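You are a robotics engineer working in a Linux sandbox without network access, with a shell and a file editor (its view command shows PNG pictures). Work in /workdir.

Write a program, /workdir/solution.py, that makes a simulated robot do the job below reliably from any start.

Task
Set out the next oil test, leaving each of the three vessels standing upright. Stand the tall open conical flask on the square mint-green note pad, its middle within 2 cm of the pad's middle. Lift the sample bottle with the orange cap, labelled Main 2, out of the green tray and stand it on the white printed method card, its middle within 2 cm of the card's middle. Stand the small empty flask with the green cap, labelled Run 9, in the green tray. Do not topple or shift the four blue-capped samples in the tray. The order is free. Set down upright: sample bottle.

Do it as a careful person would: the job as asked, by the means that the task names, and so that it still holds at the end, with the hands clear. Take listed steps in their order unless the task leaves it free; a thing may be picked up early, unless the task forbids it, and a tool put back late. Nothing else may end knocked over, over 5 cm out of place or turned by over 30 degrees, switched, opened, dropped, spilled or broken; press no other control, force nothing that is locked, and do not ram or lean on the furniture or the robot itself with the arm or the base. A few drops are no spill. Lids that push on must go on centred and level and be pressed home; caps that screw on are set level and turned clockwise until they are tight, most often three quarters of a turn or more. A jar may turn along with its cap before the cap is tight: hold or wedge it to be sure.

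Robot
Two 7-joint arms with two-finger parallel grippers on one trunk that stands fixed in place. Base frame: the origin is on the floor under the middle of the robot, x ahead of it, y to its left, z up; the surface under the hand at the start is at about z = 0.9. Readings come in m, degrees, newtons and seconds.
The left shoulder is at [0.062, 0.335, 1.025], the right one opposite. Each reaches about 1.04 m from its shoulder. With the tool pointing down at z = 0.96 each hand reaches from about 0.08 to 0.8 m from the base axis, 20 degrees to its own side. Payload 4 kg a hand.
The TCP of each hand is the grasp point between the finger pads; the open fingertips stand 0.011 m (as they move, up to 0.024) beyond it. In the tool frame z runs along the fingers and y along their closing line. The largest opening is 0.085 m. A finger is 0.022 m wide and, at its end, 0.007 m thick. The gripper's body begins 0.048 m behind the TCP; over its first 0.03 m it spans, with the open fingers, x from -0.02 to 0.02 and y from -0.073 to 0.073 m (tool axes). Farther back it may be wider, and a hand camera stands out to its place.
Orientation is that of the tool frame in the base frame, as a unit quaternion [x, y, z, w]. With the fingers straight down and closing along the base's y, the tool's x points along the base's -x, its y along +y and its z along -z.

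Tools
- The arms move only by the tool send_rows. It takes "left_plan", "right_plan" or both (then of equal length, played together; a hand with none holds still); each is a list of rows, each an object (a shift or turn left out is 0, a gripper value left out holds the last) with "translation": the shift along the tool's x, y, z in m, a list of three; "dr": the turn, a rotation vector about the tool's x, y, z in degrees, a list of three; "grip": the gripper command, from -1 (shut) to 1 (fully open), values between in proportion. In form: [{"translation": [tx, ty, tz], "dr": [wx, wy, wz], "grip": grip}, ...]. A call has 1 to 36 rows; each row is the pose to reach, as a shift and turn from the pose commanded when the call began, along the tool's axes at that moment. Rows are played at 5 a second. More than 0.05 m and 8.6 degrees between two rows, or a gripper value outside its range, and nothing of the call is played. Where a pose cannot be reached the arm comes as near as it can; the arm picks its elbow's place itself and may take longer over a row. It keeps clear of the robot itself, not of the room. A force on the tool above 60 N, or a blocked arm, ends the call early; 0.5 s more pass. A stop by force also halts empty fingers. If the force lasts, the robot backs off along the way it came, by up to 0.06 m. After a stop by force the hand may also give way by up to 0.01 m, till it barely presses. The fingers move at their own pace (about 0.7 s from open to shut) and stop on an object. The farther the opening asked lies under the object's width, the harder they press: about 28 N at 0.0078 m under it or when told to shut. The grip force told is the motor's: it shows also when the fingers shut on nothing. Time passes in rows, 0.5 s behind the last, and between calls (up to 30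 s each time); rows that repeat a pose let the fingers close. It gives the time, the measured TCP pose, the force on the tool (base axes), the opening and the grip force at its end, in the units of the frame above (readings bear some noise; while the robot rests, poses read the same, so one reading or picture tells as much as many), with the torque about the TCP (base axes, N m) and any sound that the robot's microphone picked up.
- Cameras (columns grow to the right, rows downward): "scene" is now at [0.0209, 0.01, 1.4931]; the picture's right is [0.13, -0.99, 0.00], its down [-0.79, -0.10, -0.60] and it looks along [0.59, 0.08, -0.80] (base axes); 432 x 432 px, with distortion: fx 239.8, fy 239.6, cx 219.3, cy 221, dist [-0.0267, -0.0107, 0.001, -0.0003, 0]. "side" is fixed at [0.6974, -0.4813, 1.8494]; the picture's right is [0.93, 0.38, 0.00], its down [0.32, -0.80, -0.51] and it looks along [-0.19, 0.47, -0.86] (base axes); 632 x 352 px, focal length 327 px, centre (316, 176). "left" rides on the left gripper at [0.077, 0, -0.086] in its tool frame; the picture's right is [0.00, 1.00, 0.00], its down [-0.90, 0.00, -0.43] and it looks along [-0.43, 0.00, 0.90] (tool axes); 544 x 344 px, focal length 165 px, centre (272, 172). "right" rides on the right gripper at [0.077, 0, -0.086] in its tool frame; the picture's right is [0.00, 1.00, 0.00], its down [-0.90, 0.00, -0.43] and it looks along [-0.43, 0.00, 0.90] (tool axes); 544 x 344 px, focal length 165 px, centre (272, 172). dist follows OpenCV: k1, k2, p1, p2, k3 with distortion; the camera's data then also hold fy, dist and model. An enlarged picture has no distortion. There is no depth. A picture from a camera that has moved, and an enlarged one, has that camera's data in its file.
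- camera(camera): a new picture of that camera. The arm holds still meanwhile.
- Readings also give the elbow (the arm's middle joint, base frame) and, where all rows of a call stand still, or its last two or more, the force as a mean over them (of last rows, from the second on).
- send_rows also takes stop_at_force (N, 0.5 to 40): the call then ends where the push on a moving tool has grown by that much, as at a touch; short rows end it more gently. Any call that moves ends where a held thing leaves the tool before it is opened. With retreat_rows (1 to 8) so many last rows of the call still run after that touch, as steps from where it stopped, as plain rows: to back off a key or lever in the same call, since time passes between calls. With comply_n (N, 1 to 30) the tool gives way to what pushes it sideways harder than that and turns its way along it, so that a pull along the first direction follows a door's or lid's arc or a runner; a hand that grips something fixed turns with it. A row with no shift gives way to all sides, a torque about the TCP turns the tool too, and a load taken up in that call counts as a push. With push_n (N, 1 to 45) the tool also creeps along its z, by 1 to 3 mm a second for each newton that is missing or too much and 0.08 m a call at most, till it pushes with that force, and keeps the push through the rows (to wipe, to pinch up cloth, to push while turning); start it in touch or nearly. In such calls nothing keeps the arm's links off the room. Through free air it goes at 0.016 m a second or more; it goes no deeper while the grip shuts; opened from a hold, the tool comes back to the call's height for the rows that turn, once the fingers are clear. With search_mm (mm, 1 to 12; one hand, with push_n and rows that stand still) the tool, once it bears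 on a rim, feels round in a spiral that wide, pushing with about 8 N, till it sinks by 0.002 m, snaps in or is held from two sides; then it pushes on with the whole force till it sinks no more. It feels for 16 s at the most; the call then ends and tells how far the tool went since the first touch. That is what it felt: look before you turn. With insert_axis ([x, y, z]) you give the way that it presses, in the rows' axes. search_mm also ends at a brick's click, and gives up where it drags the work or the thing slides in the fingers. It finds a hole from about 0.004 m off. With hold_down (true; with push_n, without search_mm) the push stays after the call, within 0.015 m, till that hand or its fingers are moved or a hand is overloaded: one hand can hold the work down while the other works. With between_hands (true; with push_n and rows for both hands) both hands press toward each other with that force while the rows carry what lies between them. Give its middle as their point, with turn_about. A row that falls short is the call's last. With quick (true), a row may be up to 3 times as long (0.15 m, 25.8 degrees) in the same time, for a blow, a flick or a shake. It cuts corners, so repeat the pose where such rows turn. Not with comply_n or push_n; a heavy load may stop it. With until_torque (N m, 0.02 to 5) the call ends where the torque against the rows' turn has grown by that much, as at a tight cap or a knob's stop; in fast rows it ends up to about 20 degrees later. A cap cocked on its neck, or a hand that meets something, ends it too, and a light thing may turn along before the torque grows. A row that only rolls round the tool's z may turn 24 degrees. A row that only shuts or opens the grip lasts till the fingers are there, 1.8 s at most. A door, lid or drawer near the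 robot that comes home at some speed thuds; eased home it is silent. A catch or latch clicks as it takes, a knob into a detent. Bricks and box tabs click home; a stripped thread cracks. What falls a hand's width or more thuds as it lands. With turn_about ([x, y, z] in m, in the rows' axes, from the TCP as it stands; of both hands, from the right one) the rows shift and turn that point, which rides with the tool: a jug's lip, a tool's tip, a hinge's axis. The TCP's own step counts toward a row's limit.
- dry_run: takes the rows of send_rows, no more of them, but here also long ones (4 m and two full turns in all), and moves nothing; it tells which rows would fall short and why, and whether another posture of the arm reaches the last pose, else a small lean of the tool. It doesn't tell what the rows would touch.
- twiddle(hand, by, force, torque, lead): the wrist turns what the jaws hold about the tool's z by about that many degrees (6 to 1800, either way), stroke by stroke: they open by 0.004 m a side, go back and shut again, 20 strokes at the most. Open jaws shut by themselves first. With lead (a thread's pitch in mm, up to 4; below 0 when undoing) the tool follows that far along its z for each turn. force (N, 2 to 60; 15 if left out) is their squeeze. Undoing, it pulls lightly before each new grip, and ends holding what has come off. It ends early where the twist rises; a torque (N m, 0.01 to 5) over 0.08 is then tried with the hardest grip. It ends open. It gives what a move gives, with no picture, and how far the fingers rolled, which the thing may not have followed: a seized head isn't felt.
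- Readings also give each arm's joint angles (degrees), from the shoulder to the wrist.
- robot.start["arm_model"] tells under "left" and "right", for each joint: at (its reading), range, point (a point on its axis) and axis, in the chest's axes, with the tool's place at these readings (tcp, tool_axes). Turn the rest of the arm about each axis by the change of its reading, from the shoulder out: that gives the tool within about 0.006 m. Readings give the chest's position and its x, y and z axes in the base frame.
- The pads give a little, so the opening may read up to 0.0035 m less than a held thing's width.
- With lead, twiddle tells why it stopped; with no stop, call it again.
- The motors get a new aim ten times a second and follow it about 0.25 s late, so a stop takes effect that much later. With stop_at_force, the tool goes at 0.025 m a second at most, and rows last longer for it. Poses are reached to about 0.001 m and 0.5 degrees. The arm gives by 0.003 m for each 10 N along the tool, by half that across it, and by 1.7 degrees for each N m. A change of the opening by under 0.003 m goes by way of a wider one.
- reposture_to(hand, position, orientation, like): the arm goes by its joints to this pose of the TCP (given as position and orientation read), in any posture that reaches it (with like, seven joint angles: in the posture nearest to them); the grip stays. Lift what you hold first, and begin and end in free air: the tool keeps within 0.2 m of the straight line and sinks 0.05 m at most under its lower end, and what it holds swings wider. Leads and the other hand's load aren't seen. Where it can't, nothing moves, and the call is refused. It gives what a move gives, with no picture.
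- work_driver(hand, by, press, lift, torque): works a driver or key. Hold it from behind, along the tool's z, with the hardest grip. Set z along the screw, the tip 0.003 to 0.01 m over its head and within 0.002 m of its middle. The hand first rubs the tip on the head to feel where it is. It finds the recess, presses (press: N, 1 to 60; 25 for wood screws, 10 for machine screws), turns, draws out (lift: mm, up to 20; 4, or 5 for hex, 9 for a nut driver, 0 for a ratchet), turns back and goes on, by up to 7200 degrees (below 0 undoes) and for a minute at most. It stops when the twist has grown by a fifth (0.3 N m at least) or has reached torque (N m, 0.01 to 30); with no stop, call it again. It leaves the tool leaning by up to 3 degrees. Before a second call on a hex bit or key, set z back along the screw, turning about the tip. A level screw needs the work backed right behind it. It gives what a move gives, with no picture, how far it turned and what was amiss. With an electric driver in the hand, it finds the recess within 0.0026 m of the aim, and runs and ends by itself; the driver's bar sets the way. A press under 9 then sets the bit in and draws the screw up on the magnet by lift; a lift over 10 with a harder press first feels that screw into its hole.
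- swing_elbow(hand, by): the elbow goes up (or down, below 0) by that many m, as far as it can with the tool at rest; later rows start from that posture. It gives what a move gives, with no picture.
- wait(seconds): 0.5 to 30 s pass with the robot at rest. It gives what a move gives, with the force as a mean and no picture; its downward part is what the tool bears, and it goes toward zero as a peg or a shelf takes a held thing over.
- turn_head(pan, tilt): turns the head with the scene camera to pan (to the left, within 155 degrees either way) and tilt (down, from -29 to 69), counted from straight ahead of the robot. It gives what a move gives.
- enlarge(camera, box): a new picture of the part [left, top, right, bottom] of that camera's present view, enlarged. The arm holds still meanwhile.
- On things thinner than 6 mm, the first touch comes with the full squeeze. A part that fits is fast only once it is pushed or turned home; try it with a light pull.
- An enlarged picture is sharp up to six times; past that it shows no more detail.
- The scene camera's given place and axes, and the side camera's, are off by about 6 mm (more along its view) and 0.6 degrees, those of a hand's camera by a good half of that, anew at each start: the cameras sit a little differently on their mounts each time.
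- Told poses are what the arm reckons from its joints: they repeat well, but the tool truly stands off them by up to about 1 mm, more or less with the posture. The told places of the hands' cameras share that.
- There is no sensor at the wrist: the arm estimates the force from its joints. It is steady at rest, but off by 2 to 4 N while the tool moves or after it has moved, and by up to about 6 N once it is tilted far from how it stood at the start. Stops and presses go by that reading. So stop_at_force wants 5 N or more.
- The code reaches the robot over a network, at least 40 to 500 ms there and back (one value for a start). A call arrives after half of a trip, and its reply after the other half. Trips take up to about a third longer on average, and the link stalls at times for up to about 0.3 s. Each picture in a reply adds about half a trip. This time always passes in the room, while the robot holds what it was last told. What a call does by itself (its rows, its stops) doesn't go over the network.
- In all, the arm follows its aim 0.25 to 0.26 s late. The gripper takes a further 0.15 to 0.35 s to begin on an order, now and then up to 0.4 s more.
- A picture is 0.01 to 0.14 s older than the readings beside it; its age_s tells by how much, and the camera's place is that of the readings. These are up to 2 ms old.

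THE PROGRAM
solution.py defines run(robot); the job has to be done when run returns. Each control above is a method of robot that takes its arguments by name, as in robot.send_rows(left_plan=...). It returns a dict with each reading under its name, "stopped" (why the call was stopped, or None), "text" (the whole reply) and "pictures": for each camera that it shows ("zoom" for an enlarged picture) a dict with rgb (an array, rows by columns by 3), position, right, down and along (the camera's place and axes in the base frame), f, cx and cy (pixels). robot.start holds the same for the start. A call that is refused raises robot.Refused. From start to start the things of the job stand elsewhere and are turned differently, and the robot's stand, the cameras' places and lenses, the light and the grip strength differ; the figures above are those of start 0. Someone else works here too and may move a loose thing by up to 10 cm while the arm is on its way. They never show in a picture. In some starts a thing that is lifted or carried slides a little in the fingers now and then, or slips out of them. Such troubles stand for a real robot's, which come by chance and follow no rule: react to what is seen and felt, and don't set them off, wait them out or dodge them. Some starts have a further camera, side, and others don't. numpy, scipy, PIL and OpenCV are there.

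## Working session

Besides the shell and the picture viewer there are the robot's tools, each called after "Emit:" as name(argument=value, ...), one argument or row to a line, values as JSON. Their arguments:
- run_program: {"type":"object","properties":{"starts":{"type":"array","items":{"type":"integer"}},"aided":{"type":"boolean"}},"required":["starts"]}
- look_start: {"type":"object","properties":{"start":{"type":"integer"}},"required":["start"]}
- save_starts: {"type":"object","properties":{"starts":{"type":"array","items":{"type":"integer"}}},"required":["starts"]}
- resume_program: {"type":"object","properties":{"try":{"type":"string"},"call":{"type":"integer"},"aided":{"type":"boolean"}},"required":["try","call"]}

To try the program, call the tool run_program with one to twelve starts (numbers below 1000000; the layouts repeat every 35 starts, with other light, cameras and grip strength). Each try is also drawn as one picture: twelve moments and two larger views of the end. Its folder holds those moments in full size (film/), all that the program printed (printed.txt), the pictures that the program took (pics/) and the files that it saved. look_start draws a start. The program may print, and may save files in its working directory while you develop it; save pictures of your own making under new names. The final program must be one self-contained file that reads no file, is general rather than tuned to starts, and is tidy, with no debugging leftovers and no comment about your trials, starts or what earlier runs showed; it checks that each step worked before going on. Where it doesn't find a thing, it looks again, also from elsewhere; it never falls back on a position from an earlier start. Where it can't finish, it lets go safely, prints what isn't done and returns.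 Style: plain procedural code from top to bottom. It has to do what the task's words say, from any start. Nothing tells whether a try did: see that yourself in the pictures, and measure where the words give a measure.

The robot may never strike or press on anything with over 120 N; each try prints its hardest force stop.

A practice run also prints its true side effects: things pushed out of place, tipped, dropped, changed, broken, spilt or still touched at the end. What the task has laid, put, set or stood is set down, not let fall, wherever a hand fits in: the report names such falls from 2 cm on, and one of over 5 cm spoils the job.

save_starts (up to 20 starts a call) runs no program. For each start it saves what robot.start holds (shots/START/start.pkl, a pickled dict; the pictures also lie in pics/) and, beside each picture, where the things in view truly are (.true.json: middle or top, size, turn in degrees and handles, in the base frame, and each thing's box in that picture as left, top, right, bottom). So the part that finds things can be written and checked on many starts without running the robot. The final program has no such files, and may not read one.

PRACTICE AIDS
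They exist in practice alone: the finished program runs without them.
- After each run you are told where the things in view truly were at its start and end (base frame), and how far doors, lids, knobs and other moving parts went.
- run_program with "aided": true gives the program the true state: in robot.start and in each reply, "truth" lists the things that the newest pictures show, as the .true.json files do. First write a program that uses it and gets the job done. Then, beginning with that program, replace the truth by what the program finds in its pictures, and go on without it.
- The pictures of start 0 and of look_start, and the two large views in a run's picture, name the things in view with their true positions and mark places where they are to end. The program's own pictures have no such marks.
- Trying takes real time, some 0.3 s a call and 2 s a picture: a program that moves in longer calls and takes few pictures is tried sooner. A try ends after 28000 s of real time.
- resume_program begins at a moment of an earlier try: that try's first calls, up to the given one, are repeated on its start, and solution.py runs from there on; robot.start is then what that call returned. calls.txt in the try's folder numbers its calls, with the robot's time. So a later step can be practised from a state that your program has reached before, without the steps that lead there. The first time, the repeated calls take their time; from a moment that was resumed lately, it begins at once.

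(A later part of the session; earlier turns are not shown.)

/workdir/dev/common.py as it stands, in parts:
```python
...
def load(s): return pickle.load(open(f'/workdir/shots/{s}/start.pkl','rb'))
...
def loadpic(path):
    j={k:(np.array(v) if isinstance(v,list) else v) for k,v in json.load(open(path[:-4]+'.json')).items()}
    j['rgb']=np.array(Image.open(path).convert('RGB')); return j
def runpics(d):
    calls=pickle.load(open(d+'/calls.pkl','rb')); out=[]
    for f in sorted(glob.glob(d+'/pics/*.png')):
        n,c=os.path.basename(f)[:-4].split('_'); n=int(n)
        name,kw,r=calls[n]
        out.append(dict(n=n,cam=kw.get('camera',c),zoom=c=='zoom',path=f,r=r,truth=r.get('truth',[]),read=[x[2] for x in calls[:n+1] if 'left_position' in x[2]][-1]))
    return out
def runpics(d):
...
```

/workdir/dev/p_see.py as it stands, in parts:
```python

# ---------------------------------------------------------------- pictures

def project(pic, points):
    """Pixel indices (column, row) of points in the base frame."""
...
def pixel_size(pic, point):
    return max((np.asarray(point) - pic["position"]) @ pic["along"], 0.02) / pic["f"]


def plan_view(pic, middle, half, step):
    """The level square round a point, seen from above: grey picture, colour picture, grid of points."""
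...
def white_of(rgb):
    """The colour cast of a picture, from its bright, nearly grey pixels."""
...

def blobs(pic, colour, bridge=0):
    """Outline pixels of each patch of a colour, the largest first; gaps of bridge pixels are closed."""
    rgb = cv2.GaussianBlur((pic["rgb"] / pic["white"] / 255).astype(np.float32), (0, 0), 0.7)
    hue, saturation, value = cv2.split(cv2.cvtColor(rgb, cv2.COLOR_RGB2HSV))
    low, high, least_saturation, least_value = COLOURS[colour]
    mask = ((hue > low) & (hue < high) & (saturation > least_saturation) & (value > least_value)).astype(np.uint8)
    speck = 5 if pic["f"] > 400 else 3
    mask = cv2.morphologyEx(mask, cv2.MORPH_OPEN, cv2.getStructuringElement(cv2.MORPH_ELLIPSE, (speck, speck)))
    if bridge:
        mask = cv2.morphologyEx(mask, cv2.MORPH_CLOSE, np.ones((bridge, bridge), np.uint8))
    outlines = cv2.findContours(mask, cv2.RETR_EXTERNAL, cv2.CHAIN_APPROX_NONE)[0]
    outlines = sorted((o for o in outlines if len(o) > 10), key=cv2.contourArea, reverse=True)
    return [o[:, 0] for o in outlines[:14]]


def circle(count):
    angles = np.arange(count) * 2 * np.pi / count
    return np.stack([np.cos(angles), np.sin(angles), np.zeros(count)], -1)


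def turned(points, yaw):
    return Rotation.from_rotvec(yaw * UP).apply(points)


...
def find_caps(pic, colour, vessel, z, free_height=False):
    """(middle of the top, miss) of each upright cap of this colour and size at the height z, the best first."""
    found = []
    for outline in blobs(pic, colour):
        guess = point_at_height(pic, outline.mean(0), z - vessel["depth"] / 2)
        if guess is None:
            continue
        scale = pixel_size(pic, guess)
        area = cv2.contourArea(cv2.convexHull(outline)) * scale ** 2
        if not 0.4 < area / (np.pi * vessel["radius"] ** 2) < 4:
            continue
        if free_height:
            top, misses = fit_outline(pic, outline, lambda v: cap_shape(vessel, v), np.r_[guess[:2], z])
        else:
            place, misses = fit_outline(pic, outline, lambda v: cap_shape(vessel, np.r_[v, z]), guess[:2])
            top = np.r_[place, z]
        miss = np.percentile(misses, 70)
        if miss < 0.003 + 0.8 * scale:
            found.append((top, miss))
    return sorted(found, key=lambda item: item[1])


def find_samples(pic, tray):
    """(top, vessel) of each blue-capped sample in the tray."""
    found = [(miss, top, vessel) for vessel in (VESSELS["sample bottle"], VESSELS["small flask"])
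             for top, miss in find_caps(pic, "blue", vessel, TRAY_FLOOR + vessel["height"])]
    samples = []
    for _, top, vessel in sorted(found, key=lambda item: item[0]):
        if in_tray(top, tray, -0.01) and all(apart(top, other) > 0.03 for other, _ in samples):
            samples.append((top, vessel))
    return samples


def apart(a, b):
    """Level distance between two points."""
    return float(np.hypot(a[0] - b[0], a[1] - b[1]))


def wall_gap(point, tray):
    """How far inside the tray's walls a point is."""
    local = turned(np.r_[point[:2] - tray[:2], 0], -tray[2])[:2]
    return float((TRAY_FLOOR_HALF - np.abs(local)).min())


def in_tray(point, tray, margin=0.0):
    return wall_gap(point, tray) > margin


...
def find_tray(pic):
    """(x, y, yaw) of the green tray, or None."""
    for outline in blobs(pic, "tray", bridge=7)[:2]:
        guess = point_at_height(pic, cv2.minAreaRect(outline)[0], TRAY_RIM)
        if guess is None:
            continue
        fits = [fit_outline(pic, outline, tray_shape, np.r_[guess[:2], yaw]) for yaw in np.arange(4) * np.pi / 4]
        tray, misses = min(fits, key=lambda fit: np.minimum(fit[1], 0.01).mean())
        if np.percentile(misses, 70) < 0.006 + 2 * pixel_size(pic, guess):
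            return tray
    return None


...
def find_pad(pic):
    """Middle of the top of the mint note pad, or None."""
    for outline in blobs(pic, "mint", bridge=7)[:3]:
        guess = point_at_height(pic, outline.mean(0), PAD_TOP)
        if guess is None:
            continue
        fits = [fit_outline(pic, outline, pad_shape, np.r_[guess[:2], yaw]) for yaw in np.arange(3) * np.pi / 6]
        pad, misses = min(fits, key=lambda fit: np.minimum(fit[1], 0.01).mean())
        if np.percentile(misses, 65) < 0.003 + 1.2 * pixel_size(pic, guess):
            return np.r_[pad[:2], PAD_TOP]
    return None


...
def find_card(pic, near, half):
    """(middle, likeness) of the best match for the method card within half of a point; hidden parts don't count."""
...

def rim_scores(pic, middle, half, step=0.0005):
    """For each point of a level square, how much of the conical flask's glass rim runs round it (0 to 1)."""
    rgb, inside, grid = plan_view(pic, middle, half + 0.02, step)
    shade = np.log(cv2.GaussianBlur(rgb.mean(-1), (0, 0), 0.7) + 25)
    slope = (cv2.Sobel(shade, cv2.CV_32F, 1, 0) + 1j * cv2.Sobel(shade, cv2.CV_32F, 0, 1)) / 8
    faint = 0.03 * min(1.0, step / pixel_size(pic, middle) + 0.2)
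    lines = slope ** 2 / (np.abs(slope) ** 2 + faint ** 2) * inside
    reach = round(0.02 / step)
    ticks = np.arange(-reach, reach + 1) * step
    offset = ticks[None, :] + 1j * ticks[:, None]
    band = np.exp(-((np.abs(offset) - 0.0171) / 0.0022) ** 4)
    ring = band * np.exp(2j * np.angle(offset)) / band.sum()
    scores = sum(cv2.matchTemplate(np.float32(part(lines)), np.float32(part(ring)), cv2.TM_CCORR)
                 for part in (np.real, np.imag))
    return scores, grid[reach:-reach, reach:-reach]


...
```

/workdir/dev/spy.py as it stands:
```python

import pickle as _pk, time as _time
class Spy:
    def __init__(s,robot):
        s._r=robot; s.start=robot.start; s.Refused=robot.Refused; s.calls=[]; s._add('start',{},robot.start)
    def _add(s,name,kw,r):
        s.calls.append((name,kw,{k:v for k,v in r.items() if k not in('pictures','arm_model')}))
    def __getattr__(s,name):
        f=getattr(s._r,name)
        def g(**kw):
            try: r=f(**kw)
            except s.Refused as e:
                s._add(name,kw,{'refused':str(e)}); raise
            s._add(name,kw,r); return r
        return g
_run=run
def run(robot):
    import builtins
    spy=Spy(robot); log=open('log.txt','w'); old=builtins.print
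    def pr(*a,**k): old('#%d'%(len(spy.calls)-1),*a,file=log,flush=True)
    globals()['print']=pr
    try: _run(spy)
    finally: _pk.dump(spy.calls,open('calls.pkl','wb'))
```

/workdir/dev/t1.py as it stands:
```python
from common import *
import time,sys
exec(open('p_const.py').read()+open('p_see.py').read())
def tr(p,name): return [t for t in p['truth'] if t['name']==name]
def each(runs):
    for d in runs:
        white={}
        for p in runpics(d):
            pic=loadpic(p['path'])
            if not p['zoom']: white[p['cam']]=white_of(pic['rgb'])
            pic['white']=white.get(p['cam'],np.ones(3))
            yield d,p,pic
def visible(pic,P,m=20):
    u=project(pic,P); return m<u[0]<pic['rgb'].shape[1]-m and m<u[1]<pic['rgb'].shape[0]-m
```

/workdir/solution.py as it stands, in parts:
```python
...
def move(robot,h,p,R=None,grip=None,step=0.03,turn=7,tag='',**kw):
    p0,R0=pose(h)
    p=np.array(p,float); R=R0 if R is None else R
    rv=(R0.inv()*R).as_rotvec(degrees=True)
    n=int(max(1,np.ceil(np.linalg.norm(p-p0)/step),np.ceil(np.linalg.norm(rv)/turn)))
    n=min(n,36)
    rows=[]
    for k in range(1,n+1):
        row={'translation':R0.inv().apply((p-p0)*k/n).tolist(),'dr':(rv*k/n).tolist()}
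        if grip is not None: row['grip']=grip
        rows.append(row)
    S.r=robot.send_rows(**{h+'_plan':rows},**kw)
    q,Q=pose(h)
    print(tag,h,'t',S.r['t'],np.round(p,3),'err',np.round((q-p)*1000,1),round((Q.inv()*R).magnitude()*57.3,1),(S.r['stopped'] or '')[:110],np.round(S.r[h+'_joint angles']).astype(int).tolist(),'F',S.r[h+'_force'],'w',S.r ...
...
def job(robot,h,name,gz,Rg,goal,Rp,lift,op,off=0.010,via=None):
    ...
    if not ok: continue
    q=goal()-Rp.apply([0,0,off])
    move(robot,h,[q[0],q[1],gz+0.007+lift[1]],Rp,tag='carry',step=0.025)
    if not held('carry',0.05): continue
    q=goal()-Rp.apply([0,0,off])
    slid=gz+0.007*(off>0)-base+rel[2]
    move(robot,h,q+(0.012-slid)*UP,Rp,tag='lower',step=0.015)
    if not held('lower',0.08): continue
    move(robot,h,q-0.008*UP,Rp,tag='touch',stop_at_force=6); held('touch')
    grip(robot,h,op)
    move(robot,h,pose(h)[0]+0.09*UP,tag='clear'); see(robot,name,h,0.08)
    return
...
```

```bash
cd /workdir/dev; python - <<'E'
exec(open('t1.py').read())
c=pickle.load(open('/workdir/runs/005_start3/calls.pkl','rb'))
for p in runpics('/workdir/runs/005_start3'):
    if p['zoom']:
        pic=loadpic(p['path']); b=c[p['n']][1]['box']; print(p['cam'],b,b[2]-b[0],b[3]-b[1],pic['f'],pic['cx'],pic['cy'],pic['rgb'].shape,round(pic['f']/165,2), p['r'].get('taken'))
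print(c[56][2]['text'][-700:]); print(c[56][2]['stopped'])
E
grep -h " touch " /workdir/runs/005_*/log.txt | cut -c1-110
```

```text
left [136, 20, 408, 200] 272 180 315.8 272.0 290.5 (344, 544, 3) 1.91 None
right [212, 111, 321, 221] 109 110 516.7 289.2 190.8 (344, 544, 3) 3.13 None
right [166, 60, 378, 240] 212 180 315.8 272.0 214.0 (344, 544, 3) 1.91 None
right [238, 158, 308, 228] 70 70 812.0 267.1 68.8 (344, 544, 3) 4.92 None
right [227, 159, 314, 245] 87 86 660.9 278.0 52.0 (344, 544, 3) 4.01 None
right [237, 158, 307, 228] 70 70 812.0 272.0 68.8 (344, 544, 3) 4.92 None
right [206, 123, 339, 255] 133 132 430.6 270.7 127.7 (344, 544, 3) 2.61 None
right [237, 158, 307, 228] 70 70 812.0 272.0 68.8 (344, 544, 3) 4.92 None
right [228, 159, 315, 246] 87 87 653.3 274.0 51.4 (344, 544, 3) 3.96 None
right [237, 157, 307, 227] 70 70 812.0 272.0 73.7 (344, 544, 3) 4.92 None
scene [224, 169, 294, 239] 70 70 1374.8 -29.0 321.1 (432, 432, 3) 8.33 None
scene [224, 169, 294, 239] 70 70 1374.8 -29.0 321.1 (432, 432, 3) 8.33 None
right [207, 127, 339, 258] 132 131 433.9 269.4 118.2 (344, 544, 3) 2.63 None
right [238, 169, 308, 239] 70 70 812.0 267.1 14.7 (344, 544, 3) 4.92 None
right [228, 165, 314, 251] 86 86 660.9 276.0 28.0 (344, 544, 3) 4.01 None
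right [226, 164, 312, 250] 86 86 660.9 284.0 32.0 (344, 544, 3) 4.01 None
right [0, 0, 544, 344] 544 344 165.2 272.0 172.0 (344, 544, 3) 1.0 None
right [207, 140, 337, 270] 130 130 437.2 272.0 84.7 (344, 544, 3) 2.65 None
left [236, 133, 308, 204] 72 71 800.5 272.0 189.0 (344, 544, 3) 4.85 None
left [221, 150, 322, 251] 101 101 562.8 273.7 74.9 (344, 544, 3) 3.41 None
left [220, 151, 324, 256] 104 105 541.3 272.0 68.8 (344, 544, 3) 3.28 None
left [113, 101, 431, 344] 318 243 233.9 272.0 100.5 (344, 544, 3) 1.42 None
left [196, 96, 347, 247] 151 151 376.4 273.1 173.1 (344, 544, 3) 2.28 None
.0751, 0.4679, 1.4221]
right_position: [0.6324, -0.2149, 0.9799]
right_orientation: [0.968, 0.125, 0.214, -0.03]
right_force: [-0.6, 0.1, -1.2]
right_wrist_torque: [0.14, -0.47, -0.02]
right_gripper_width: 0.0375
right_grasp_force: 36.0
right_joint angles: [-25.9, 37.8, -60.2, 91.8, 48.3, 48.8, -33.3]
right_elbow: [0.2851, -0.4481, 1.3609]
right joints allow a turn about the tool's z of: [230.0, -220.0]
chest position: [-0.0002, 0.0, 1.0248]
chest axes: [[1.0, 0.0, 0.0], [0.0, 1.0, 0.0], [0.0, 0.0, 1.0]]
head pan, tilt: [-4.9, 48.0]
stopped in row 1 (right hand): the force on the tool changed by as much as was asked; the commanded pose now lies on the row's line, as far along as the tool got
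stopped in row 1 (right hand): the force on the tool changed by as much as was asked; the commanded pose now lies on the row's line, as far along as the tool got
#39 touch right t 51.2 [ 0.632 -0.214  0.972] err [-0.1  1.4  7.7] 0.2 stopped in row 1 (right hand): the forc
#68 touch right t 82.8 [ 0.846 -0.112  0.988] err [-0.3 -0.3  8.5] 0.2 stopped in row 1 (right hand): the forc
#96 touch left t 113.5 [ 0.286 -0.01   1.025] err [0.5 0.1 8.2] 0.2 stopped in row 1 (left hand): the force on
#40 touch right t 39.6 [ 0.632 -0.315  0.972] err [ 0.4  0.9 20.4] 0.1 stopped in row 2 (right hand): the forc
#69 touch right t 64.6 [ 0.846 -0.212  0.989] err [-0.3 -0.1  7.7] 0.2 stopped in row 1 (right hand): the forc
#98 touch left t 86.1 [ 0.273 -0.015  1.025] err [0.3 0.2 8.8] 0.1 stopped in row 1 (left hand): the force on 
#40 touch right t 48.1 [ 0.632 -0.215  0.972] err [ 0.1 -0.2  7.3] 0.6 stopped in row 1 (right hand): the forc
#69 touch right t 78.5 [ 0.846 -0.113  0.988] err [0.6 0.2 8.1] 0.4 stopped in row 1 (right hand): the force o
#101 touch left t 112.9 [ 0.334 -0.094  1.025] err [0.  0.4 8.5] 0.1 stopped in row 1 (left hand): the force o
#56 touch right t 48.4 [ 0.632 -0.215  0.972] err [0.5 0.2 7.8] 0.3 stopped in row 1 (right hand): the force o
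#85 touch right t 73.1 [ 0.846 -0.113  0.988] err [-0.1  0.1  8.2] 0.5 stopped in row 1 (right hand): the forc
#113 touch left t 96.6 [ 0.358 -0.093  1.025] err [ 0.4 -0.3  8.3] 0.4 stopped in row 1 (left hand): the force
#39 touch right t 35.6 [ 0.632 -0.215  0.972] err [ 0.7 -0.2  7.7] 0.4 stopped in row 1 (right hand): the forc
#68 touch right t 57.9 [ 0.846 -0.113  0.988] err [-0.  0. 10.] 0.2 stopped in row 1 (right hand): the force o
#97 touch left t 78.5 [ 0.287 -0.019  1.025] err [-0.1  0.5  8.4] 0.4 stopped in row 1 (left hand): the force 
#41 touch right t 46.9 [ 0.73  -0.215  0.971] err [-0.2 -0.3  8.2] 0.4 stopped in row 1 (right hand): the forc
#70 touch right t 75.8 [ 0.943 -0.112  0.986] err [-0.4  0.2  8.7] 0.3 stopped in row 1 (right hand): the forc
#99 touch left t 102.7 [ 0.433 -0.084  1.025] err [-0.4 -0.1  7.8] 0.1 stopped in row 1 (left hand): the force
#40 touch right t 41.8 [ 0.632 -0.165  0.972] err [ 0.8 -0.4  8.3] 0.2 stopped in row 1 (right hand): the forc
#69 touch right t 68.8 [ 0.845 -0.063  0.988] err [0.1 0.6 8.9] 0.2 stopped in row 1 (right hand): the force o
#105 touch left t 99.0 [0.377 0.019 1.025] err [-0.2  0.1  8.5] 0.2 stopped in row 1 (left hand): the force on
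#40 touch right t 39.0 [ 0.632 -0.315  0.972] err [0.2 0.8 8.9] 0.5 stopped in row 1 (right hand): the force o
#69 touch right t 63.3 [ 0.846 -0.212  0.989] err [0.1 0.5 8.2] 0.2  [-8, 58, -54, 45, 54, 61, -21] F [-2.2, 1
#97 touch left t 86.7 [ 0.297 -0.152  1.025] err [-0.3 -0.2  8. ] 0.3 stopped in row 1 (left hand): the force 
#40 touch right t 39.8 [ 0.681 -0.265  0.972] err [0.3 0.2 8.5] 0.5 stopped in row 1 (right hand): the force o
#69 touch right t 64.5 [ 0.895 -0.162  0.988] err [-0.2  0.3  7.7] 0.6 stopped in row 1 (right hand): the forc
#105 touch left t 89.7 [0.397 0.037 1.025] err [0.2 0.1 8.1] 0.1 stopped in row 1 (left hand): the force on th
#40 touch right t 49.9 [ 0.632 -0.215  0.972] err [-0.1 -0.1  8. ] 0.2 stopped in row 1 (right hand): the forc
#69 touch right t 81.3 [ 0.846 -0.113  0.988] err [0.1 0.  9.7] 0.3 stopped in row 1 (right hand): the force o
#97 touch left t 111.8 [ 0.364 -0.031  1.025] err [0.2 0.3 8.3] 0.3 stopped in row 1 (left hand): the force on
```

```bash
cd /workdir/dev; cat > p_const.py <<'E'
"""Sets out the oil test: sample bottle onto the card, small flask into the tray, conical flask onto the pad."""
import cv2
import numpy as np
from scipy.optimize import least_squares
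from scipy.spatial.transform import Rotation

# Heights in the base frame, and sizes, in metres.
BENCH = 0.900
TRAY_FLOOR = BENCH + 0.003
TRAY_RIM = BENCH + 0.037
PAD_TOP = BENCH + 0.008
PAD_HALF = 0.038
CARD_HALF = (0.0615, 0.043)
TRAY_FLOOR_HALF = 0.096
UP = np.array([0.0, 0.0, 1.0])

# height: foot to top; radius and depth: of the cap or neck; foot: radius of the body; grasp: how far under its top
# the vessel is held; opening: the grip command that clears it; lift: the least height at which it is carried.
VESSELS = {
    "sample bottle": dict(hand="right", goal="card", colour="orange", height=0.081, radius=0.0195, depth=0.026,
                          foot=0.0245, grasp=0.011, opening=0.4, lift=0.06),
    "small flask": dict(hand="right", goal="tray", colour="green", height=0.094, radius=0.0155, depth=0.019,
                        foot=0.030, grasp=0.011, opening=0.25, lift=0.06),
    "conical flask": dict(hand="left", goal="pad", colour=None, height=0.144, radius=0.0185, depth=0.040,
                          foot=0.042, grasp=0.029, opening=0.8, lift=0.045),
}

# level: the height at which a goal shows; stand: the height of a vessel's foot on it; size: from middle to corner.
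GOALS = {
    "card": dict(level=BENCH, stand=BENCH, size=0.08),
    "tray": dict(level=TRAY_RIM, stand=TRAY_FLOOR, size=0.17),
    "pad": dict(level=PAD_TOP, stand=PAD_TOP, size=0.055),
}

# Hue range in degrees, least saturation and least value, after white balance.
COLOURS = {
    "orange": (15, 48, 0.50, 0.18),
    "green": (114, 142, 0.38, 0.10),
    "tray": (80, 112, 0.28, 0.08),
    "mint": (135, 180, 0.15, 0.15),
    "mint under glass": (90, 190, 0.07, 0.12),
    "blue": (216, 255, 0.28, 0.10),
}

# ready and rest: place, heading and lean of the tool; joints: an elbow-out posture for the ready pose; lean: the
# least one used; turns: headings to try, counted from the line out of the shoulder; lookouts: bench points to search
# round, chosen so that the hand stays clear of the tall apparatus at the back left.
HANDS = {
    "left": dict(shoulder=(0.062, 0.335, 1.025), ready=((0.33, 0.30, 1.19), 240, 0), rest=((0.33, 0.30, 1.19), 240, 0),
                 joints=[-80, 19, -113, 84, 18, 103, 90], lean=0, turns=(-110, -20, -65, 0),
                 lookouts=[(0.35, 0.26), (0.35, 0.08), (0.35, 0.42), (0.35, -0.10), (0.43, 0.18), (0.26, 0.18)]),
    "right": dict(shoulder=(0.062, -0.335, 1.025), ready=((0.54, -0.30, 1.19), 10, 25), rest=((0.40, -0.52, 1.18), 0, 15),
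                  joints=[-56, 23, -88, 78, 31, 76, -18], lean=25, turns=range(0, 130, 10),
                  lookouts=[(0.66, -0.24), (0.42, -0.24), (0.84, -0.24), (0.46, -0.06), (0.55, -0.42)]),
}
WRIST = 0.3194          # from the wrist's centre to the TCP
REACH = (0.31, 0.728)   # least and greatest distance from the shoulder to the wrist's centre
VIEW_HEIGHT = 1.16      # of the TCP while the hand looks at the bench
GRASP_DEPTH = 0.010     # how far beyond the TCP a vessel's axis is held
CLEARANCE = 0.028       # under a carried vessel; enough for a slide in the fingers
NARROW = 0.02           # how far round its likely place a closer look seeks a thing
TOLERANCE = 0.011       # between a vessel's middle and that of its card or pad

NOW = {}    # the newest readings
SEEN = {}   # where each thing was last seen
HOLD = {}   # how the vessel in the hand is held, and where it came from


class Trouble(Exception):
    """A step did not work."""


E
python - <<'E'
s=open('p_see.py').read()
a=s.index('def blobs'); b=s.index('def circle')
s=s[:a]+'''def blobs(pic, colour, solid):
    """Outline pixels of each patch of a colour, the largest first: solid ones only, or with their gaps closed."""
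    rgb = cv2.GaussianBlur((pic["rgb"] / pic["white"] / 255).astype(np.float32), (0, 0), 0.7)
    hue, saturation, value = cv2.split(cv2.cvtColor(rgb, cv2.COLOR_RGB2HSV))
    low, high, least_saturation, least_value = COLOURS[colour]
    mask = np.uint8((hue > low) & (hue < high) & (saturation > least_saturation) & (value > least_value))
    speck = 5 if pic["f"] > 400 else 3
    mask = cv2.morphologyEx(mask, cv2.MORPH_OPEN, cv2.getStructuringElement(cv2.MORPH_ELLIPSE, (speck, speck)))
    if not solid:
        mask = cv2.morphologyEx(mask, cv2.MORPH_CLOSE, np.ones((2 * int(pic["f"] / 70) + 3,) * 2, np.uint8))
    outlines = cv2.findContours(mask, cv2.RETR_EXTERNAL, cv2.CHAIN_APPROX_NONE)[0]
    outlines = sorted((o[:, 0] for o in outlines if len(o) > 10), key=cv2.contourArea, reverse=True)[:14]
    return [o for o in outlines if not solid or mask[cv2.fillPoly(np.zeros_like(mask), [o], 1) > 0].mean() > 0.8]


'''+s[b:]
s=s.replace('for outline in blobs(pic, colour):','for outline in blobs(pic, colour, solid=True):').replace('blobs(pic, "tray", bridge=7)','blobs(pic, "tray", solid=False)')
s=s.replace('for outline in blobs(pic, "mint", bridge=7)[:3]:','for outline in blobs(pic, "mint", solid=False)[:3] + blobs(pic, "mint under glass", solid=False)[:3]:')
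s=s.replace('''    local = turned(np.r_[point[:2] - tray[:2], 0], -tray[2])[:2]
    return float((TRAY_FLOOR_HALF - np.abs(local)).min())


def in_tray(point, tray, margin=0.0):
    return wall_gap(point, tray) > margin
''','''    return TRAY_FLOOR_HALF - np.abs(turned(np.r_[point[:2] - tray[:2], 0], -tray[2])).max()
''').replace('if in_tray(top, tray, -0.01) and','if wall_gap(top, tray) > -0.01 and')
a=s.index('def rim_scores')
s=s[:a]+'''def find_rims(pic, middle, half, count=1):
    """(middle, score) of the likeliest glass rims within half of a point, at that point's height.

    The score, from 0 to 1, tells how much of a ring of the conical flask's size is lined by edges that run along it.
    """
    step = 0.0005
    reach = round(0.02 / step)
    rgb, inside, grid = plan_view(pic, middle, half + reach * step, step)
    shade = np.log(cv2.GaussianBlur(rgb.mean(-1), (0, 0), 0.7) + 25)
    slope = (cv2.Sobel(shade, cv2.CV_32F, 1, 0) + 1j * cv2.Sobel(shade, cv2.CV_32F, 0, 1)) / 8
    faint = 0.03 * min(1.0, step / pixel_size(pic, middle) + 0.2)
    lines = slope ** 2 / (np.abs(slope) ** 2 + faint ** 2) * inside
    ticks = np.arange(-reach, reach + 1) * step
    offset = ticks[None, :] + 1j * ticks[:, None]
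    band = np.exp(-((np.abs(offset) - 0.0171) / 0.0022) ** 4)
    ring = band * np.exp(2j * np.angle(offset)) / band.sum()
    scores = sum(cv2.matchTemplate(np.float32(part(lines)), np.float32(part(ring)), cv2.TM_CCORR)
                 for part in (np.real, np.imag))
    grid = grid[reach:-reach, reach:-reach]
    found = []
    for _ in range(count):
        row, column = np.unravel_index(scores.argmax(), scores.shape)
        found.append((grid[row, column], float(scores[row, column])))
        scores[np.linalg.norm(grid - grid[row, column], axis=-1) < NARROW] = -1
    return found


def find(pic, thing, middle, half):
    """Places within half of a point where a picture shows a thing; a wide search also gives doubtful ones."""
    if thing == "tray":
        found = [find_tray(pic)]
    elif thing == "pad":
        found = [find_pad(pic)]
    elif thing == "card":
        place, likeness = find_card(pic, middle, half)
        found = [place] if likeness > (0.4 if half > NARROW else 0.62) else []
    elif thing == "conical flask":
        rims = find_rims(pic, middle, half, 3 if half > NARROW else 1)
        found = [top for top, score in rims if score > (0.2 if half > NARROW else 0.42)]
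    else:
        found = [top for top, _ in find_caps(pic, VESSELS[thing]["colour"], VESSELS[thing], middle[2])]
    return [place for place in found if place is not None and apart(place, middle) < 1.5 * half]


def find_sag(pic, name, top):
    """How far under that point the top of the held vessel shows, or None."""
    vessel = VESSELS[name]
    if vessel["colour"]:
        caps = find_caps(pic, vessel["colour"], vessel, top[2], free_height=True)
        return next((top[2] - cap[2] for cap, _ in caps if apart(cap, top) < 0.015), None)
    score, sag = max((find_rims(pic, top - sag * UP, 0.002)[0][1], sag) for sag in np.arange(-0.004, 0.04, 0.002))
    return sag if score > 0.3 else None


'''
open('p_see.py','w').write(s)
E
cat > p_act.py <<'E'
# ---------------------------------------------------------------- moving the arms

def pose(hand):
    return np.array(NOW[hand + "_position"], float), Rotation.from_quat(NOW[hand + "_orientation"])


def facing(heading, lean):
    """The tool's orientation with its camera on the side of heading and its fingers leaning that way from plumb."""
    return Rotation.from_euler("ZYZ", [heading, 180 - lean, 180], degrees=True)


def follow(robot, hand, poses, grip=None, step=0.03, **options):
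    """Takes the tool through (position, orientation) pairs on straight lines; returns why it stopped, or None."""
    path = [pose(hand)]
    for position, tool in poses:
        shift, turn = position - path[-1][0], (path[-1][1].inv() * tool).as_rotvec()
        count = int(np.ceil(max(1, np.linalg.norm(shift) / step, np.degrees(np.linalg.norm(turn)) / 7)))
        path += [(path[-1][0] + shift * share, path[-1][1] * Rotation.from_rotvec(turn * share))
                 for share in np.arange(1, count + 1) / count]
    for first in range(1, len(path), 36):
        origin, axes = pose(hand)
        rows = [{"translation": axes.inv().apply(position - origin).tolist(),
                 "dr": (axes.inv() * tool).as_rotvec(degrees=True).tolist()} for position, tool in path[first:first + 36]]
        if grip is not None:
            rows[0]["grip"] = grip
        NOW.update(robot.send_rows(**{hand + "_plan": rows}, **options))
        if NOW["stopped"]:
            break
    return NOW["stopped"]


def move(robot, hand, poses, **options):
    """Follows the poses and makes sure that the tool got to the last one."""
    stopped = follow(robot, hand, poses, **options)
    position, tool = pose(hand)
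    if np.linalg.norm(position - poses[-1][0]) > 0.012 or (tool.inv() * poses[-1][1]).magnitude() > np.radians(4):
        raise Trouble(f"the {hand} hand fell short: {stopped}")


def set_grip(robot, hand, grip):
    NOW.update(robot.send_rows(**{hand + "_plan": [{"grip": grip}]}))


def get_ready(robot, hand):
    """Raises the empty hand and brings the arm into its elbow-out posture."""
    place, heading, lean = HANDS[hand]["ready"]
    position, tool = pose(hand)
    follow(robot, hand, [(np.r_[position[:2], max(position[2], 1.09)], tool),
                         (np.r_[min(position[0], place[0] + 0.07), position[1], place[2]], tool)])
    try:
        NOW.update(robot.reposture_to(hand=hand, position=list(place), like=HANDS[hand]["joints"],
                                      orientation=facing(heading, lean).as_quat().tolist()))
    except robot.Refused:
        follow(robot, hand, [(np.array(place), facing(heading, lean))])


def rest(robot, hand):
    """Takes the empty hand out of the way."""
    place, heading, lean = HANDS[hand]["rest"]
    if np.linalg.norm(pose(hand)[0] - place) > 0.02:
        follow(robot, hand, [(np.array(place), facing(heading, lean))], grip=1)


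def tools_for(hand, lean, points, back, spare=0.0):
    """Orientations of this lean in which the arm can hold its TCP back from each of the points, the handiest first."""
    shoulder = np.array(HANDS[hand]["shoulder"])
    outward = np.degrees(np.arctan2(points[0][1] - shoulder[1], points[0][0] - shoulder[0]))
    tools = []
    for turn in HANDS[hand]["turns"]:
        tool = facing(outward + turn, lean)
        spans = np.linalg.norm(np.array(points) - (back + WRIST) * tool.apply(UP) - shoulder, axis=1)
        if REACH[0] < spans.min() and spans.max() < REACH[1] - spare:
            tools.append(tool)
    return tools


# ---------------------------------------------------------------- looking

def close_up(robot, camera, middle, half):
    """An enlarged picture of the level square round a point."""
    whole = dict(robot.camera(camera=camera)["pictures"][camera])
    whole["white"] = white_of(whole["rgb"])
    corners = project(whole, middle + half * circle(12))
    limits = whole["rgb"].shape[1::-1]
    low, high = np.clip(corners.min(0) - 5, 0, limits), np.clip(corners.max(0) + 5, 0, limits)
    if (high - low).min() < 16:
        return whole
    box = np.r_[low, high].astype(int).tolist()
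    return dict(robot.enlarge(camera=camera, box=box)["pictures"]["zoom"], white=whole["white"])


def top_at(name, place):
    """The middle of a vessel's top when it stands at a place."""
    ground = BENCH
    if "tray" in SEEN and wall_gap(place, SEEN["tray"]) > 0:
        ground = TRAY_FLOOR
    elif "pad" in SEEN and apart(place, SEEN["pad"]) < PAD_HALF:
        ground = PAD_TOP
    return np.r_[place[:2], ground + VESSELS[name]["height"]]


def look(robot, camera, thing, near, half):
    """Where a camera sees a thing within half of a place, or None; what a wide look shows, a narrow one confirms."""
    if thing in GOALS:
        middle, size = np.r_[near[:2], GOALS[thing]["level"]], GOALS[thing]["size"]
    else:
        middle, size = top_at(thing, near), VESSELS[thing]["radius"] + 0.01
    for place in find(close_up(robot, camera, middle, half + size), thing, middle, half):
        if half > NARROW:
            place = look(robot, camera, thing, place, NARROW)
        if place is not None:
            SEEN[thing] = place if thing in GOALS else top_at(thing, place)
            return SEEN[thing]
    return None


def view(robot, hand, place, attempt):
    """Points the empty hand at a place on the bench from well above; each attempt takes another side."""
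    aim = np.r_[place[:2], BENCH]
    for lean in range(HANDS[hand]["lean"], 55):
        back = (VIEW_HEIGHT - BENCH) / np.cos(np.radians(lean))
        tools = tools_for(hand, lean, [aim], back, spare=0.015)[:3]
        if len(tools) > attempt % 3:
            tool = tools[attempt % 3]
            move(robot, hand, [(aim - back * tool.apply(UP), tool)], grip=1)
            return
    raise Trouble("its place is out of reach")


def glimpse(robot, thing):
    """Seeks a coloured thing that is not known yet with the head's camera."""
    if thing not in SEEN and thing not in ("card", "conical flask"):
        look(robot, "scene", thing, (0.55, 0.0), 0.5)


def locate(robot, hand, thing, attempt):
    """Finds a thing with the hand's camera: where it was last seen, else from one lookout after another."""
    glimpse(robot, thing)
    aims = list(np.roll(HANDS[hand]["lookouts"], -attempt, axis=0))
    if thing in SEEN:
        aims.insert(0, SEEN.pop(thing))
    for aim in aims:
        view(robot, hand, aim, attempt)
        if look(robot, hand, thing, aim, 0.13) is None:
            continue
        if thing in GOALS and apart(SEEN[thing], aim) > 0.05:
            view(robot, hand, SEEN[thing], attempt)
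            look(robot, hand, thing, SEEN[thing], NARROW)
        return SEEN[thing]
    raise Trouble(f"the {thing} is not to be seen")


def survey_tray(robot, attempt):
    """Finds the tray, the four blue-capped samples in it, and the sample bottle if that is there too."""
    tray = locate(robot, "right", "tray", attempt)
    pic = close_up(robot, "right", np.r_[tray[:2], TRAY_RIM + 0.04], 0.13)
    samples = find_samples(pic, tray)
    if len(samples) < 4:
        raise Trouble("not all of the blue-capped samples are to be seen")
    SEEN["samples"] = samples
    for top in find(pic, "sample bottle", top_at("sample bottle", tray), 0.12)[:1]:
        SEEN["sample bottle"] = top_at("sample bottle", top)


def neighbours(name):
    """(top, vessel) of every other vessel that has been seen."""
    return SEEN.get("samples", []) + [(SEEN[other], VESSELS[other]) for other in VESSELS if other != name and other in SEEN]


def room_at(name, place):
    """The gap that a vessel standing at a place leaves to the nearest other one."""
    gaps = [apart(place, top) - vessel["foot"] for top, vessel in neighbours(name)]
    return min(gaps, default=1.0) - VESSELS[name]["foot"]


def free_spot(name):
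    """The place in the tray where a vessel keeps farthest from the walls and from the others."""
    tray = SEEN["tray"]
    ticks = np.arange(-0.066, 0.067, 0.002)
    places = turned([(x, y, 0) for x in ticks for y in ticks], tray[2])[:, :2] + tray[:2]
    spot = max(places, key=lambda place: min(room_at(name, place), wall_gap(place, tray) - VESSELS[name]["foot"] + 0.003))
    if room_at(name, spot) < 0.005:
        raise Trouble("there is no room in the tray")
    return spot


def inspect_goal(robot, name, attempt):
    """Looks at a vessel's goal. Returns where its top has to go, or None if it stands there."""
    hand, goal = VESSELS[name]["hand"], VESSELS[name]["goal"]
    if goal == "tray" or (goal == "card" and "samples" not in SEEN):
        survey_tray(robot, attempt)
    if goal == "tray":
        top = look(robot, hand, name, SEEN["tray"], 0.1)
        return None if top is not None and wall_gap(top, SEEN["tray"]) > 0 else top_at(name, free_spot(name))
    place = locate(robot, hand, goal, attempt)
    top = look(robot, hand, name, place, NARROW)
    return None if top is not None and apart(top, place) < TOLERANCE else top_at(name, place)


# ---------------------------------------------------------------- handling the vessels

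def carry_path(name, start, goal):
    """Places for a vessel's top on its way: low, yet well clear of the tray and of the other vessels."""
    vessel = VESSELS[name]
    path = np.linspace(start, goal, int(apart(start, goal) / 0.015) + 2)
    obstacles = [(top, other["radius"]) for top, other in neighbours(name)]
    if "tray" in SEEN:
        obstacles.append((np.r_[SEEN["tray"][:2], TRAY_RIM], GOALS["tray"]["size"]))
    feet = np.full(len(path), BENCH + vessel["lift"])
    for top, radius in obstacles:
        gaps = np.linalg.norm(path[:, :2] - top[:2], axis=1) - radius - vessel["foot"] - 0.012
        feet = np.maximum(feet, top[2] + CLEARANCE - 3 * np.maximum(gaps, 0))
    path[:, 2] = feet + vessel["height"]
    return path


def grasp_tools(name, lean, tops, spare=0.0):
    """Orientations in which the hand can hold a vessel with its top at each of these places."""
    vessel = VESSELS[name]
    return tools_for(vessel["hand"], lean, np.array(tops) - vessel["grasp"] * UP, GRASP_DEPTH, spare)


def least_lean(name, top, goal):
    """The hand keeps one lean from pick to set-down, so that the vessel stays upright: the least that reaches."""
    path = carry_path(name, top, goal)
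    for lean in range(HANDS[VESSELS[name]["hand"]]["lean"], 56):
        if grasp_tools(name, lean, [top, path[0]], 0.008) and grasp_tools(name, lean, [goal, *path[:-6:-1]], 0.008):
            return lean
    raise Trouble("it or its goal is out of reach")


def approach(position, tool):
    """The poses that lead to a grasp: back from it, just over the vessel (twice, for two looks), and round it."""
    over = position + 0.045 * UP
    return [(over - 0.07 * tool.apply(UP), tool), (over, tool), (over, tool), (position, tool)]


def reach_for(robot, name, goal, attempt):
    """Brings the open fingers round a vessel, looking after each step and going after it when it has been moved."""
    vessel = VESSELS[name]
    hand = vessel["hand"]
    glimpse(robot, name)
    top = SEEN[name] if name in SEEN else locate(robot, hand, name, attempt)
    stage = 0
    for _ in range(20):
        if stage == 0:
            lean = least_lean(name, top, goal)
            tools = grasp_tools(name, lean, [top, carry_path(name, top, goal)[0]])[:3]
            tool = tools[attempt % len(tools)]
        poses = approach(top - vessel["grasp"] * UP - GRASP_DEPTH * tool.apply(UP), tool)
        guard = {"stop_at_force": 12} if stage == 3 else {}
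        move(robot, hand, [poses[stage]], grip=vessel["opening"], **guard)
        seen = look(robot, hand, name, top, NARROW)
        shift = np.inf if seen is None else apart(seen, top)
        if stage == 3 and shift < 0.007:
            return lean
        if stage < 3 and shift < 0.004:
            stage += 1
        elif stage < 3 and shift < 0.01:
            stage = 1
        elif stage > 0:
            move(robot, hand, poses[stage - 1::-1][-2:])
            stage = 0
        if seen is None:
            seen = look(robot, hand, name, top, 0.11)
        top = seen if seen is not None else locate(robot, hand, name, attempt)
    raise Trouble("it does not stay in one place")


def holding(name):
    vessel = VESSELS[name]
    return abs(NOW[vessel["hand"] + "_gripper_width"] - 2 * vessel["radius"]) < 0.007


def held_top(name):
    """Where the top of the held vessel is, unless it has slid."""
    position, tool = pose(VESSELS[name]["hand"])
    return position + tool.apply(HOLD["offset"])


def grasp(robot, name, lean):
    """Shuts the fingers on a vessel and notes how it sits in them."""
    hand = VESSELS[name]["hand"]
    set_grip(robot, hand, -1)
    if not holding(name):
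        raise Trouble("the fingers missed it")
    pic = close_up(robot, hand, SEEN[name], 0.045)
    top = (find(pic, name, SEEN[name], 0.01) + [SEEN[name]])[0]
    position, tool = pose(hand)
    HOLD.update(source=top, lean=lean, offset=tool.inv().apply(top - position), level=find_sag(pic, name, top), sag=0.0)


def check_hold(robot, name):
    """Makes sure that the vessel is still in the hand, and sees how far it has slid; False if that doesn't show."""
    if not holding(name):
        raise Trouble("it slipped out of the fingers")
    top = held_top(name)
    sag = find_sag(close_up(robot, VESSELS[name]["hand"], top - 0.01 * UP, 0.045), name, top)
    if sag is None or HOLD["level"] is None:
        return False
    HOLD["sag"] = max(0.0, sag - HOLD["level"])
    return True


def carry(robot, name, goal):
    """Carries the held vessel, upright, to just over a place."""
    hand = VESSELS[name]["hand"]
    path = carry_path(name, held_top(name), goal) + HOLD["sag"] * UP
    tool = pose(hand)[1]
    ends = grasp_tools(name, HOLD["lean"], [goal, *path[:-6:-1] - HOLD["sag"] * UP])
    if not ends:
        raise Trouble("its goal is out of reach")
    turn = (ends[0] * tool.inv()).as_rotvec() if apart(path[0], goal) > 0.03 else np.zeros(3)
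    tools = [Rotation.from_rotvec(turn * share) * tool for share in np.linspace(0, 1, len(path))]
    follow(robot, hand, [(top - tool.apply(HOLD["offset"]), tool) for top, tool in zip(path, tools)], step=0.02)
    check_hold(robot, name)
    if apart(held_top(name), goal) > 0.006:
        raise Trouble(f"the {hand} hand fell short: {NOW['stopped']}")


def recheck_goal(robot, name, goal):
    """With the vessel held over its goal: that goal as it now lies."""
    hand, thing = VESSELS[name]["hand"], VESSELS[name]["goal"]
    if thing == "tray":
        samples = find_samples(close_up(robot, hand, goal, 0.12), SEEN["tray"])
        if any(apart(top, goal) < vessel["foot"] + VESSELS[name]["foot"] for top, vessel in samples):
            raise Trouble("its place in the tray is taken")
        return goal
    for camera, error in ((hand, 0.005), ("scene", 0.035)):
        place = look(robot, camera, thing, goal, 0.1)
        if place is not None:
            return top_at(name, place) if apart(place, goal) > error else goal
    return goal


def lower(robot, name, goal):
    """Lowers the held vessel till it is felt to stand."""
    hand = VESSELS[name]["hand"]
    tool = pose(hand)[1]
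    standing = goal - tool.apply(HOLD["offset"])
    for force in (6, 6, 7, 8, 10):
        before = pose(hand)[0][2]
        follow(robot, hand, [(standing - 0.008 * UP, tool)], stop_at_force=force)
        if not holding(name):
            raise Trouble("it slipped out of the fingers")
        height = pose(hand)[0][2]
        if height < standing[2] + 0.004:
            return
        if height > before - 0.002:
            break
    if height - standing[2] > (HOLD["sag"] + 0.012 if check_hold(robot, name) else 0.035):
        raise Trouble("something is under it")


def release(robot, name):
    """Opens the fingers and draws the hand up and back."""
    vessel = VESSELS[name]
    if HOLD:
        SEEN[name] = top_at(name, held_top(name))
        HOLD.clear()
    set_grip(robot, vessel["hand"], vessel["opening"])
    position, tool = pose(vessel["hand"])
    if position[2] < BENCH + vessel["height"] + 0.05:
        follow(robot, vessel["hand"], approach(position, tool)[1::-1], step=0.02)


def transfer(robot, name, goal, attempt):
    """Picks a vessel up and stands it at its goal."""
    grasp(robot, name, reach_for(robot, name, goal, attempt))
    carry(robot, name, HOLD["source"])
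    if HOLD["sag"] > 0.009 and attempt < 2:
        raise Trouble("it slid in the fingers")
    for _ in range(3):
        carry(robot, name, goal)
        now = recheck_goal(robot, name, goal)
        if apart(now, goal) < 0.001:
            break
        goal = now
    lower(robot, name, goal)
    release(robot, name)


def let_go(robot, name):
    """After trouble: stands a vessel that is still held where it came from, and frees the hand."""
    hand = VESSELS[name]["hand"]
    if HOLD and holding(name):
        try:
            carry(robot, name, HOLD["source"])
            lower(robot, name, HOLD["source"])
        except Trouble:
            if holding(name):
                position, tool = pose(hand)
                drop = held_top(name)[2] - VESSELS[name]["height"] - BENCH
                follow(robot, hand, [(position - drop * UP, tool)], stop_at_force=8)
    release(robot, name)


def set_out(robot, name):
    """Works on one vessel till it is seen standing at its goal; returns whether it is."""
    hand = VESSELS[name]["hand"]
    rest(robot, "left" if hand == "right" else "right")
    for attempt in range(6):
        try:
            goal = inspect_goal(robot, name, attempt)
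            if goal is None:
                return True
            if attempt < 5:
                transfer(robot, name, goal, attempt)
        except (Trouble, robot.Refused) as trouble:
            print(f"{name}: {trouble}")
            let_go(robot, name)
            if "fell short" in str(trouble):
                get_ready(robot, hand)
    return False


def run(robot):
    NOW.update(robot.start)
    SEEN.clear()
    HOLD.clear()
    for hand in HANDS:
        get_ready(robot, hand)
    NOW.update(robot.turn_head(pan=-5, tilt=48))
    for name in VESSELS:
        set_out(robot, name)
    undone = [name for name in reversed(VESSELS) if not set_out(robot, name)]
    for hand in HANDS:
        rest(robot, hand)
    for name in undone:
        print(f"Not done: the {name} does not stand at the {VESSELS[name]['goal']}.")
    if not undone:
        print("All three vessels are set out.")
E
cat > trace.py <<'E'

import functools as _ft
def _fmt(v):
    if isinstance(v,np.ndarray): return str(np.round(v,3).tolist()) if v.size<8 else f'<{v.shape}>'
    if isinstance(v,(float,np.floating)): return f'{v:.3f}'
    if isinstance(v,dict): return '{}'
    if isinstance(v,(list,tuple)): return '('+','.join(_fmt(x) for x in v[:4])+')'
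    if isinstance(v,(str,int,bool)) or v is None: return str(v)
    return ''
def _trace(name,extra=None):
    f=globals()[name]
    def g(*a,**k):
        r=f(*a,**k)
        print(name,' '.join(_fmt(x) for x in a),'->',_fmt(r),extra(*a) if extra else '')
        return r
    globals()[name]=g
for _n in ('look','find_card','find_rims_','find_sag','least_lean','free_spot','inspect_goal','set_out','find_samples'):
    if _n in globals(): _trace(_n)
_fr=find_rims
def find_rims(pic,middle,half,count=1):
    r=_fr(pic,middle,half,count)
    if half>0.003: print('  rims',half,_fmt(r))
    return r
_fo=follow
def follow(robot,hand,poses,**k):
    r=_fo(robot,hand,poses,**k); p,R=pose(hand)
    print('  follow',hand,'t',NOW['t'],len(poses),_fmt(poses[-1][0]),'err',np.round((p-poses[-1][0])*1e3,1).tolist(),round((R.inv()*poses[-1][1]).magnitude()*57.3,1),(r or '')[:70],np.round(NOW[hand+'_joint angles']).astype(int).tolist(),'w',NOW[hand+'_gripper_width'])
    return r
E
cat > mk.sh <<'E'
#!/bin/sh
cd /workdir/dev
cat p_const.py p_see.py p_act.py > prog.py
if [ "$1" = final ]; then cp prog.py ../solution.py; else cat prog.py trace.py $1 spy.py > ../solution.py; fi
python -m pyflakes prog.py 2>/dev/null || python -m py_compile prog.py
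E
chmod +x mk.sh; ./mk.sh; wc prog.py
```

```text
  788  4601 35892 prog.py
```

Emit:
run_program(
  starts=[1],
  aided=true,
)

```text
start 1: the program ran to its end; ended at 547 s after 479 calls; force stops 0; side effects: none; picture: runs/006_start1/film.png
truly, at the start (base frame, m): conical flask middle [0.288, 0.232, 0.972], turned -27.0 degrees; mint note pad middle [0.286, -0.01, 0.904], turned -5.0 degrees; sample bottle middle [0.812, -0.246, 0.942], turned -135.0 degrees; method card middle [0.636, -0.213, 0.9], turned -93.0 degrees; sample flask middle [0.33, -0.2, 0.945], turned -90.0 degrees; green tray top [0.805, -0.169, 0.903], turned -90.0 degrees; sample flask middle [0.778, -0.095, 0.949], turned -132.0 degrees; sample flask middle [0.843, -0.187, 0.949], turned -128.0 degrees; sample bottle middle [0.76, -0.164, 0.942], turned -128.0 degrees; sample bottle middle [0.742, -0.215, 0.942], turned -140.0 degrees; boiling flask middle [0.676, 0.188, 1.081], turned -90.0 degrees; mantle heat switch middle [0.538, 0.177, 0.964], turned to -0.0 degrees (shut 0.0, open 24.0); steel elbow middle [0.676, 0.22, 1.216], turned -90.0 degrees; stirrer dial middle [0.531, 0.232, 0.965], turned to 0.0 degrees (shut 0.0, open 270.0); screw cap middle [0.33, -0.2, 0.985], turned -90.0 degrees; heating mantle middle [0.684, 0.205, 0.999], turned -90.0 degrees
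truly, at the end (base frame, m): conical flask middle [0.294, -0.01, 0.98], turned -43.0 degrees; mint note pad middle [0.286, -0.01, 0.904], turned -5.0 degrees; sample bottle middle [0.636, -0.213, 0.939], turned -130.0 degrees; method card middle [0.636, -0.214, 0.9], turned -92.0 degrees; sample flask middle [0.854, -0.113, 0.949], turned -153.0 degrees; green tray top [0.806, -0.169, 0.903], turned -90.0 degrees; sample flask middle [0.779, -0.095, 0.949], turned -132.0 degrees; sample flask middle [0.844, -0.187, 0.949], turned -128.0 degrees; sample bottle middle [0.761, -0.164, 0.942], turned -128.0 degrees; sample bottle middle [0.743, -0.215, 0.942], turned -140.0 degrees; stirrer dial middle [0.531, 0.232, 0.965], turned to 0.0 degrees (shut 0.0, open 270.0); joint clamp lock screw middle [0.622, 0.388, 1.134], turned to 0.0 degrees (shut 0.0, open 180.0); cork ring middle [0.55, -0.45, 0.915], turned -90.0 degrees; black joint clamp middle [0.63, 0.41, 1.133], turned to 0.0 degrees (shut 0.0, open 100.0); mantle heat switch middle [0.538, 0.177, 0.964], turned to -0.0 degrees (shut 0.0, open 24.0); big flange clamp middle [0.663, 0.262, 1.243], turned to -0.0 degrees (shut 0.0, open 60.0)
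truly, parts that move: mantle heat switch turns from 0 (shut) to 24 (open) degrees: -0 at the start, -0 to -0 on the way, -0 at the end; stirrer dial turns from 0 (shut) to 270 (open) degrees: 0 at the start, 0 to 0 on the way, 0 at the end; big flange clamp turns from 0 (shut) to 60 (open) degrees: -0 at the start, -0 to -0 on the way, -0 at the end; black joint clamp turns from 0 (shut) to 100 (open) degrees: 0 at the start, 0 to 0 on the way, 0 at the end; joint clamp lock screw turns from 0 (shut) to 180 (open) degrees: 0 at the start, 0 to 0 on the way, 0 at the end
```

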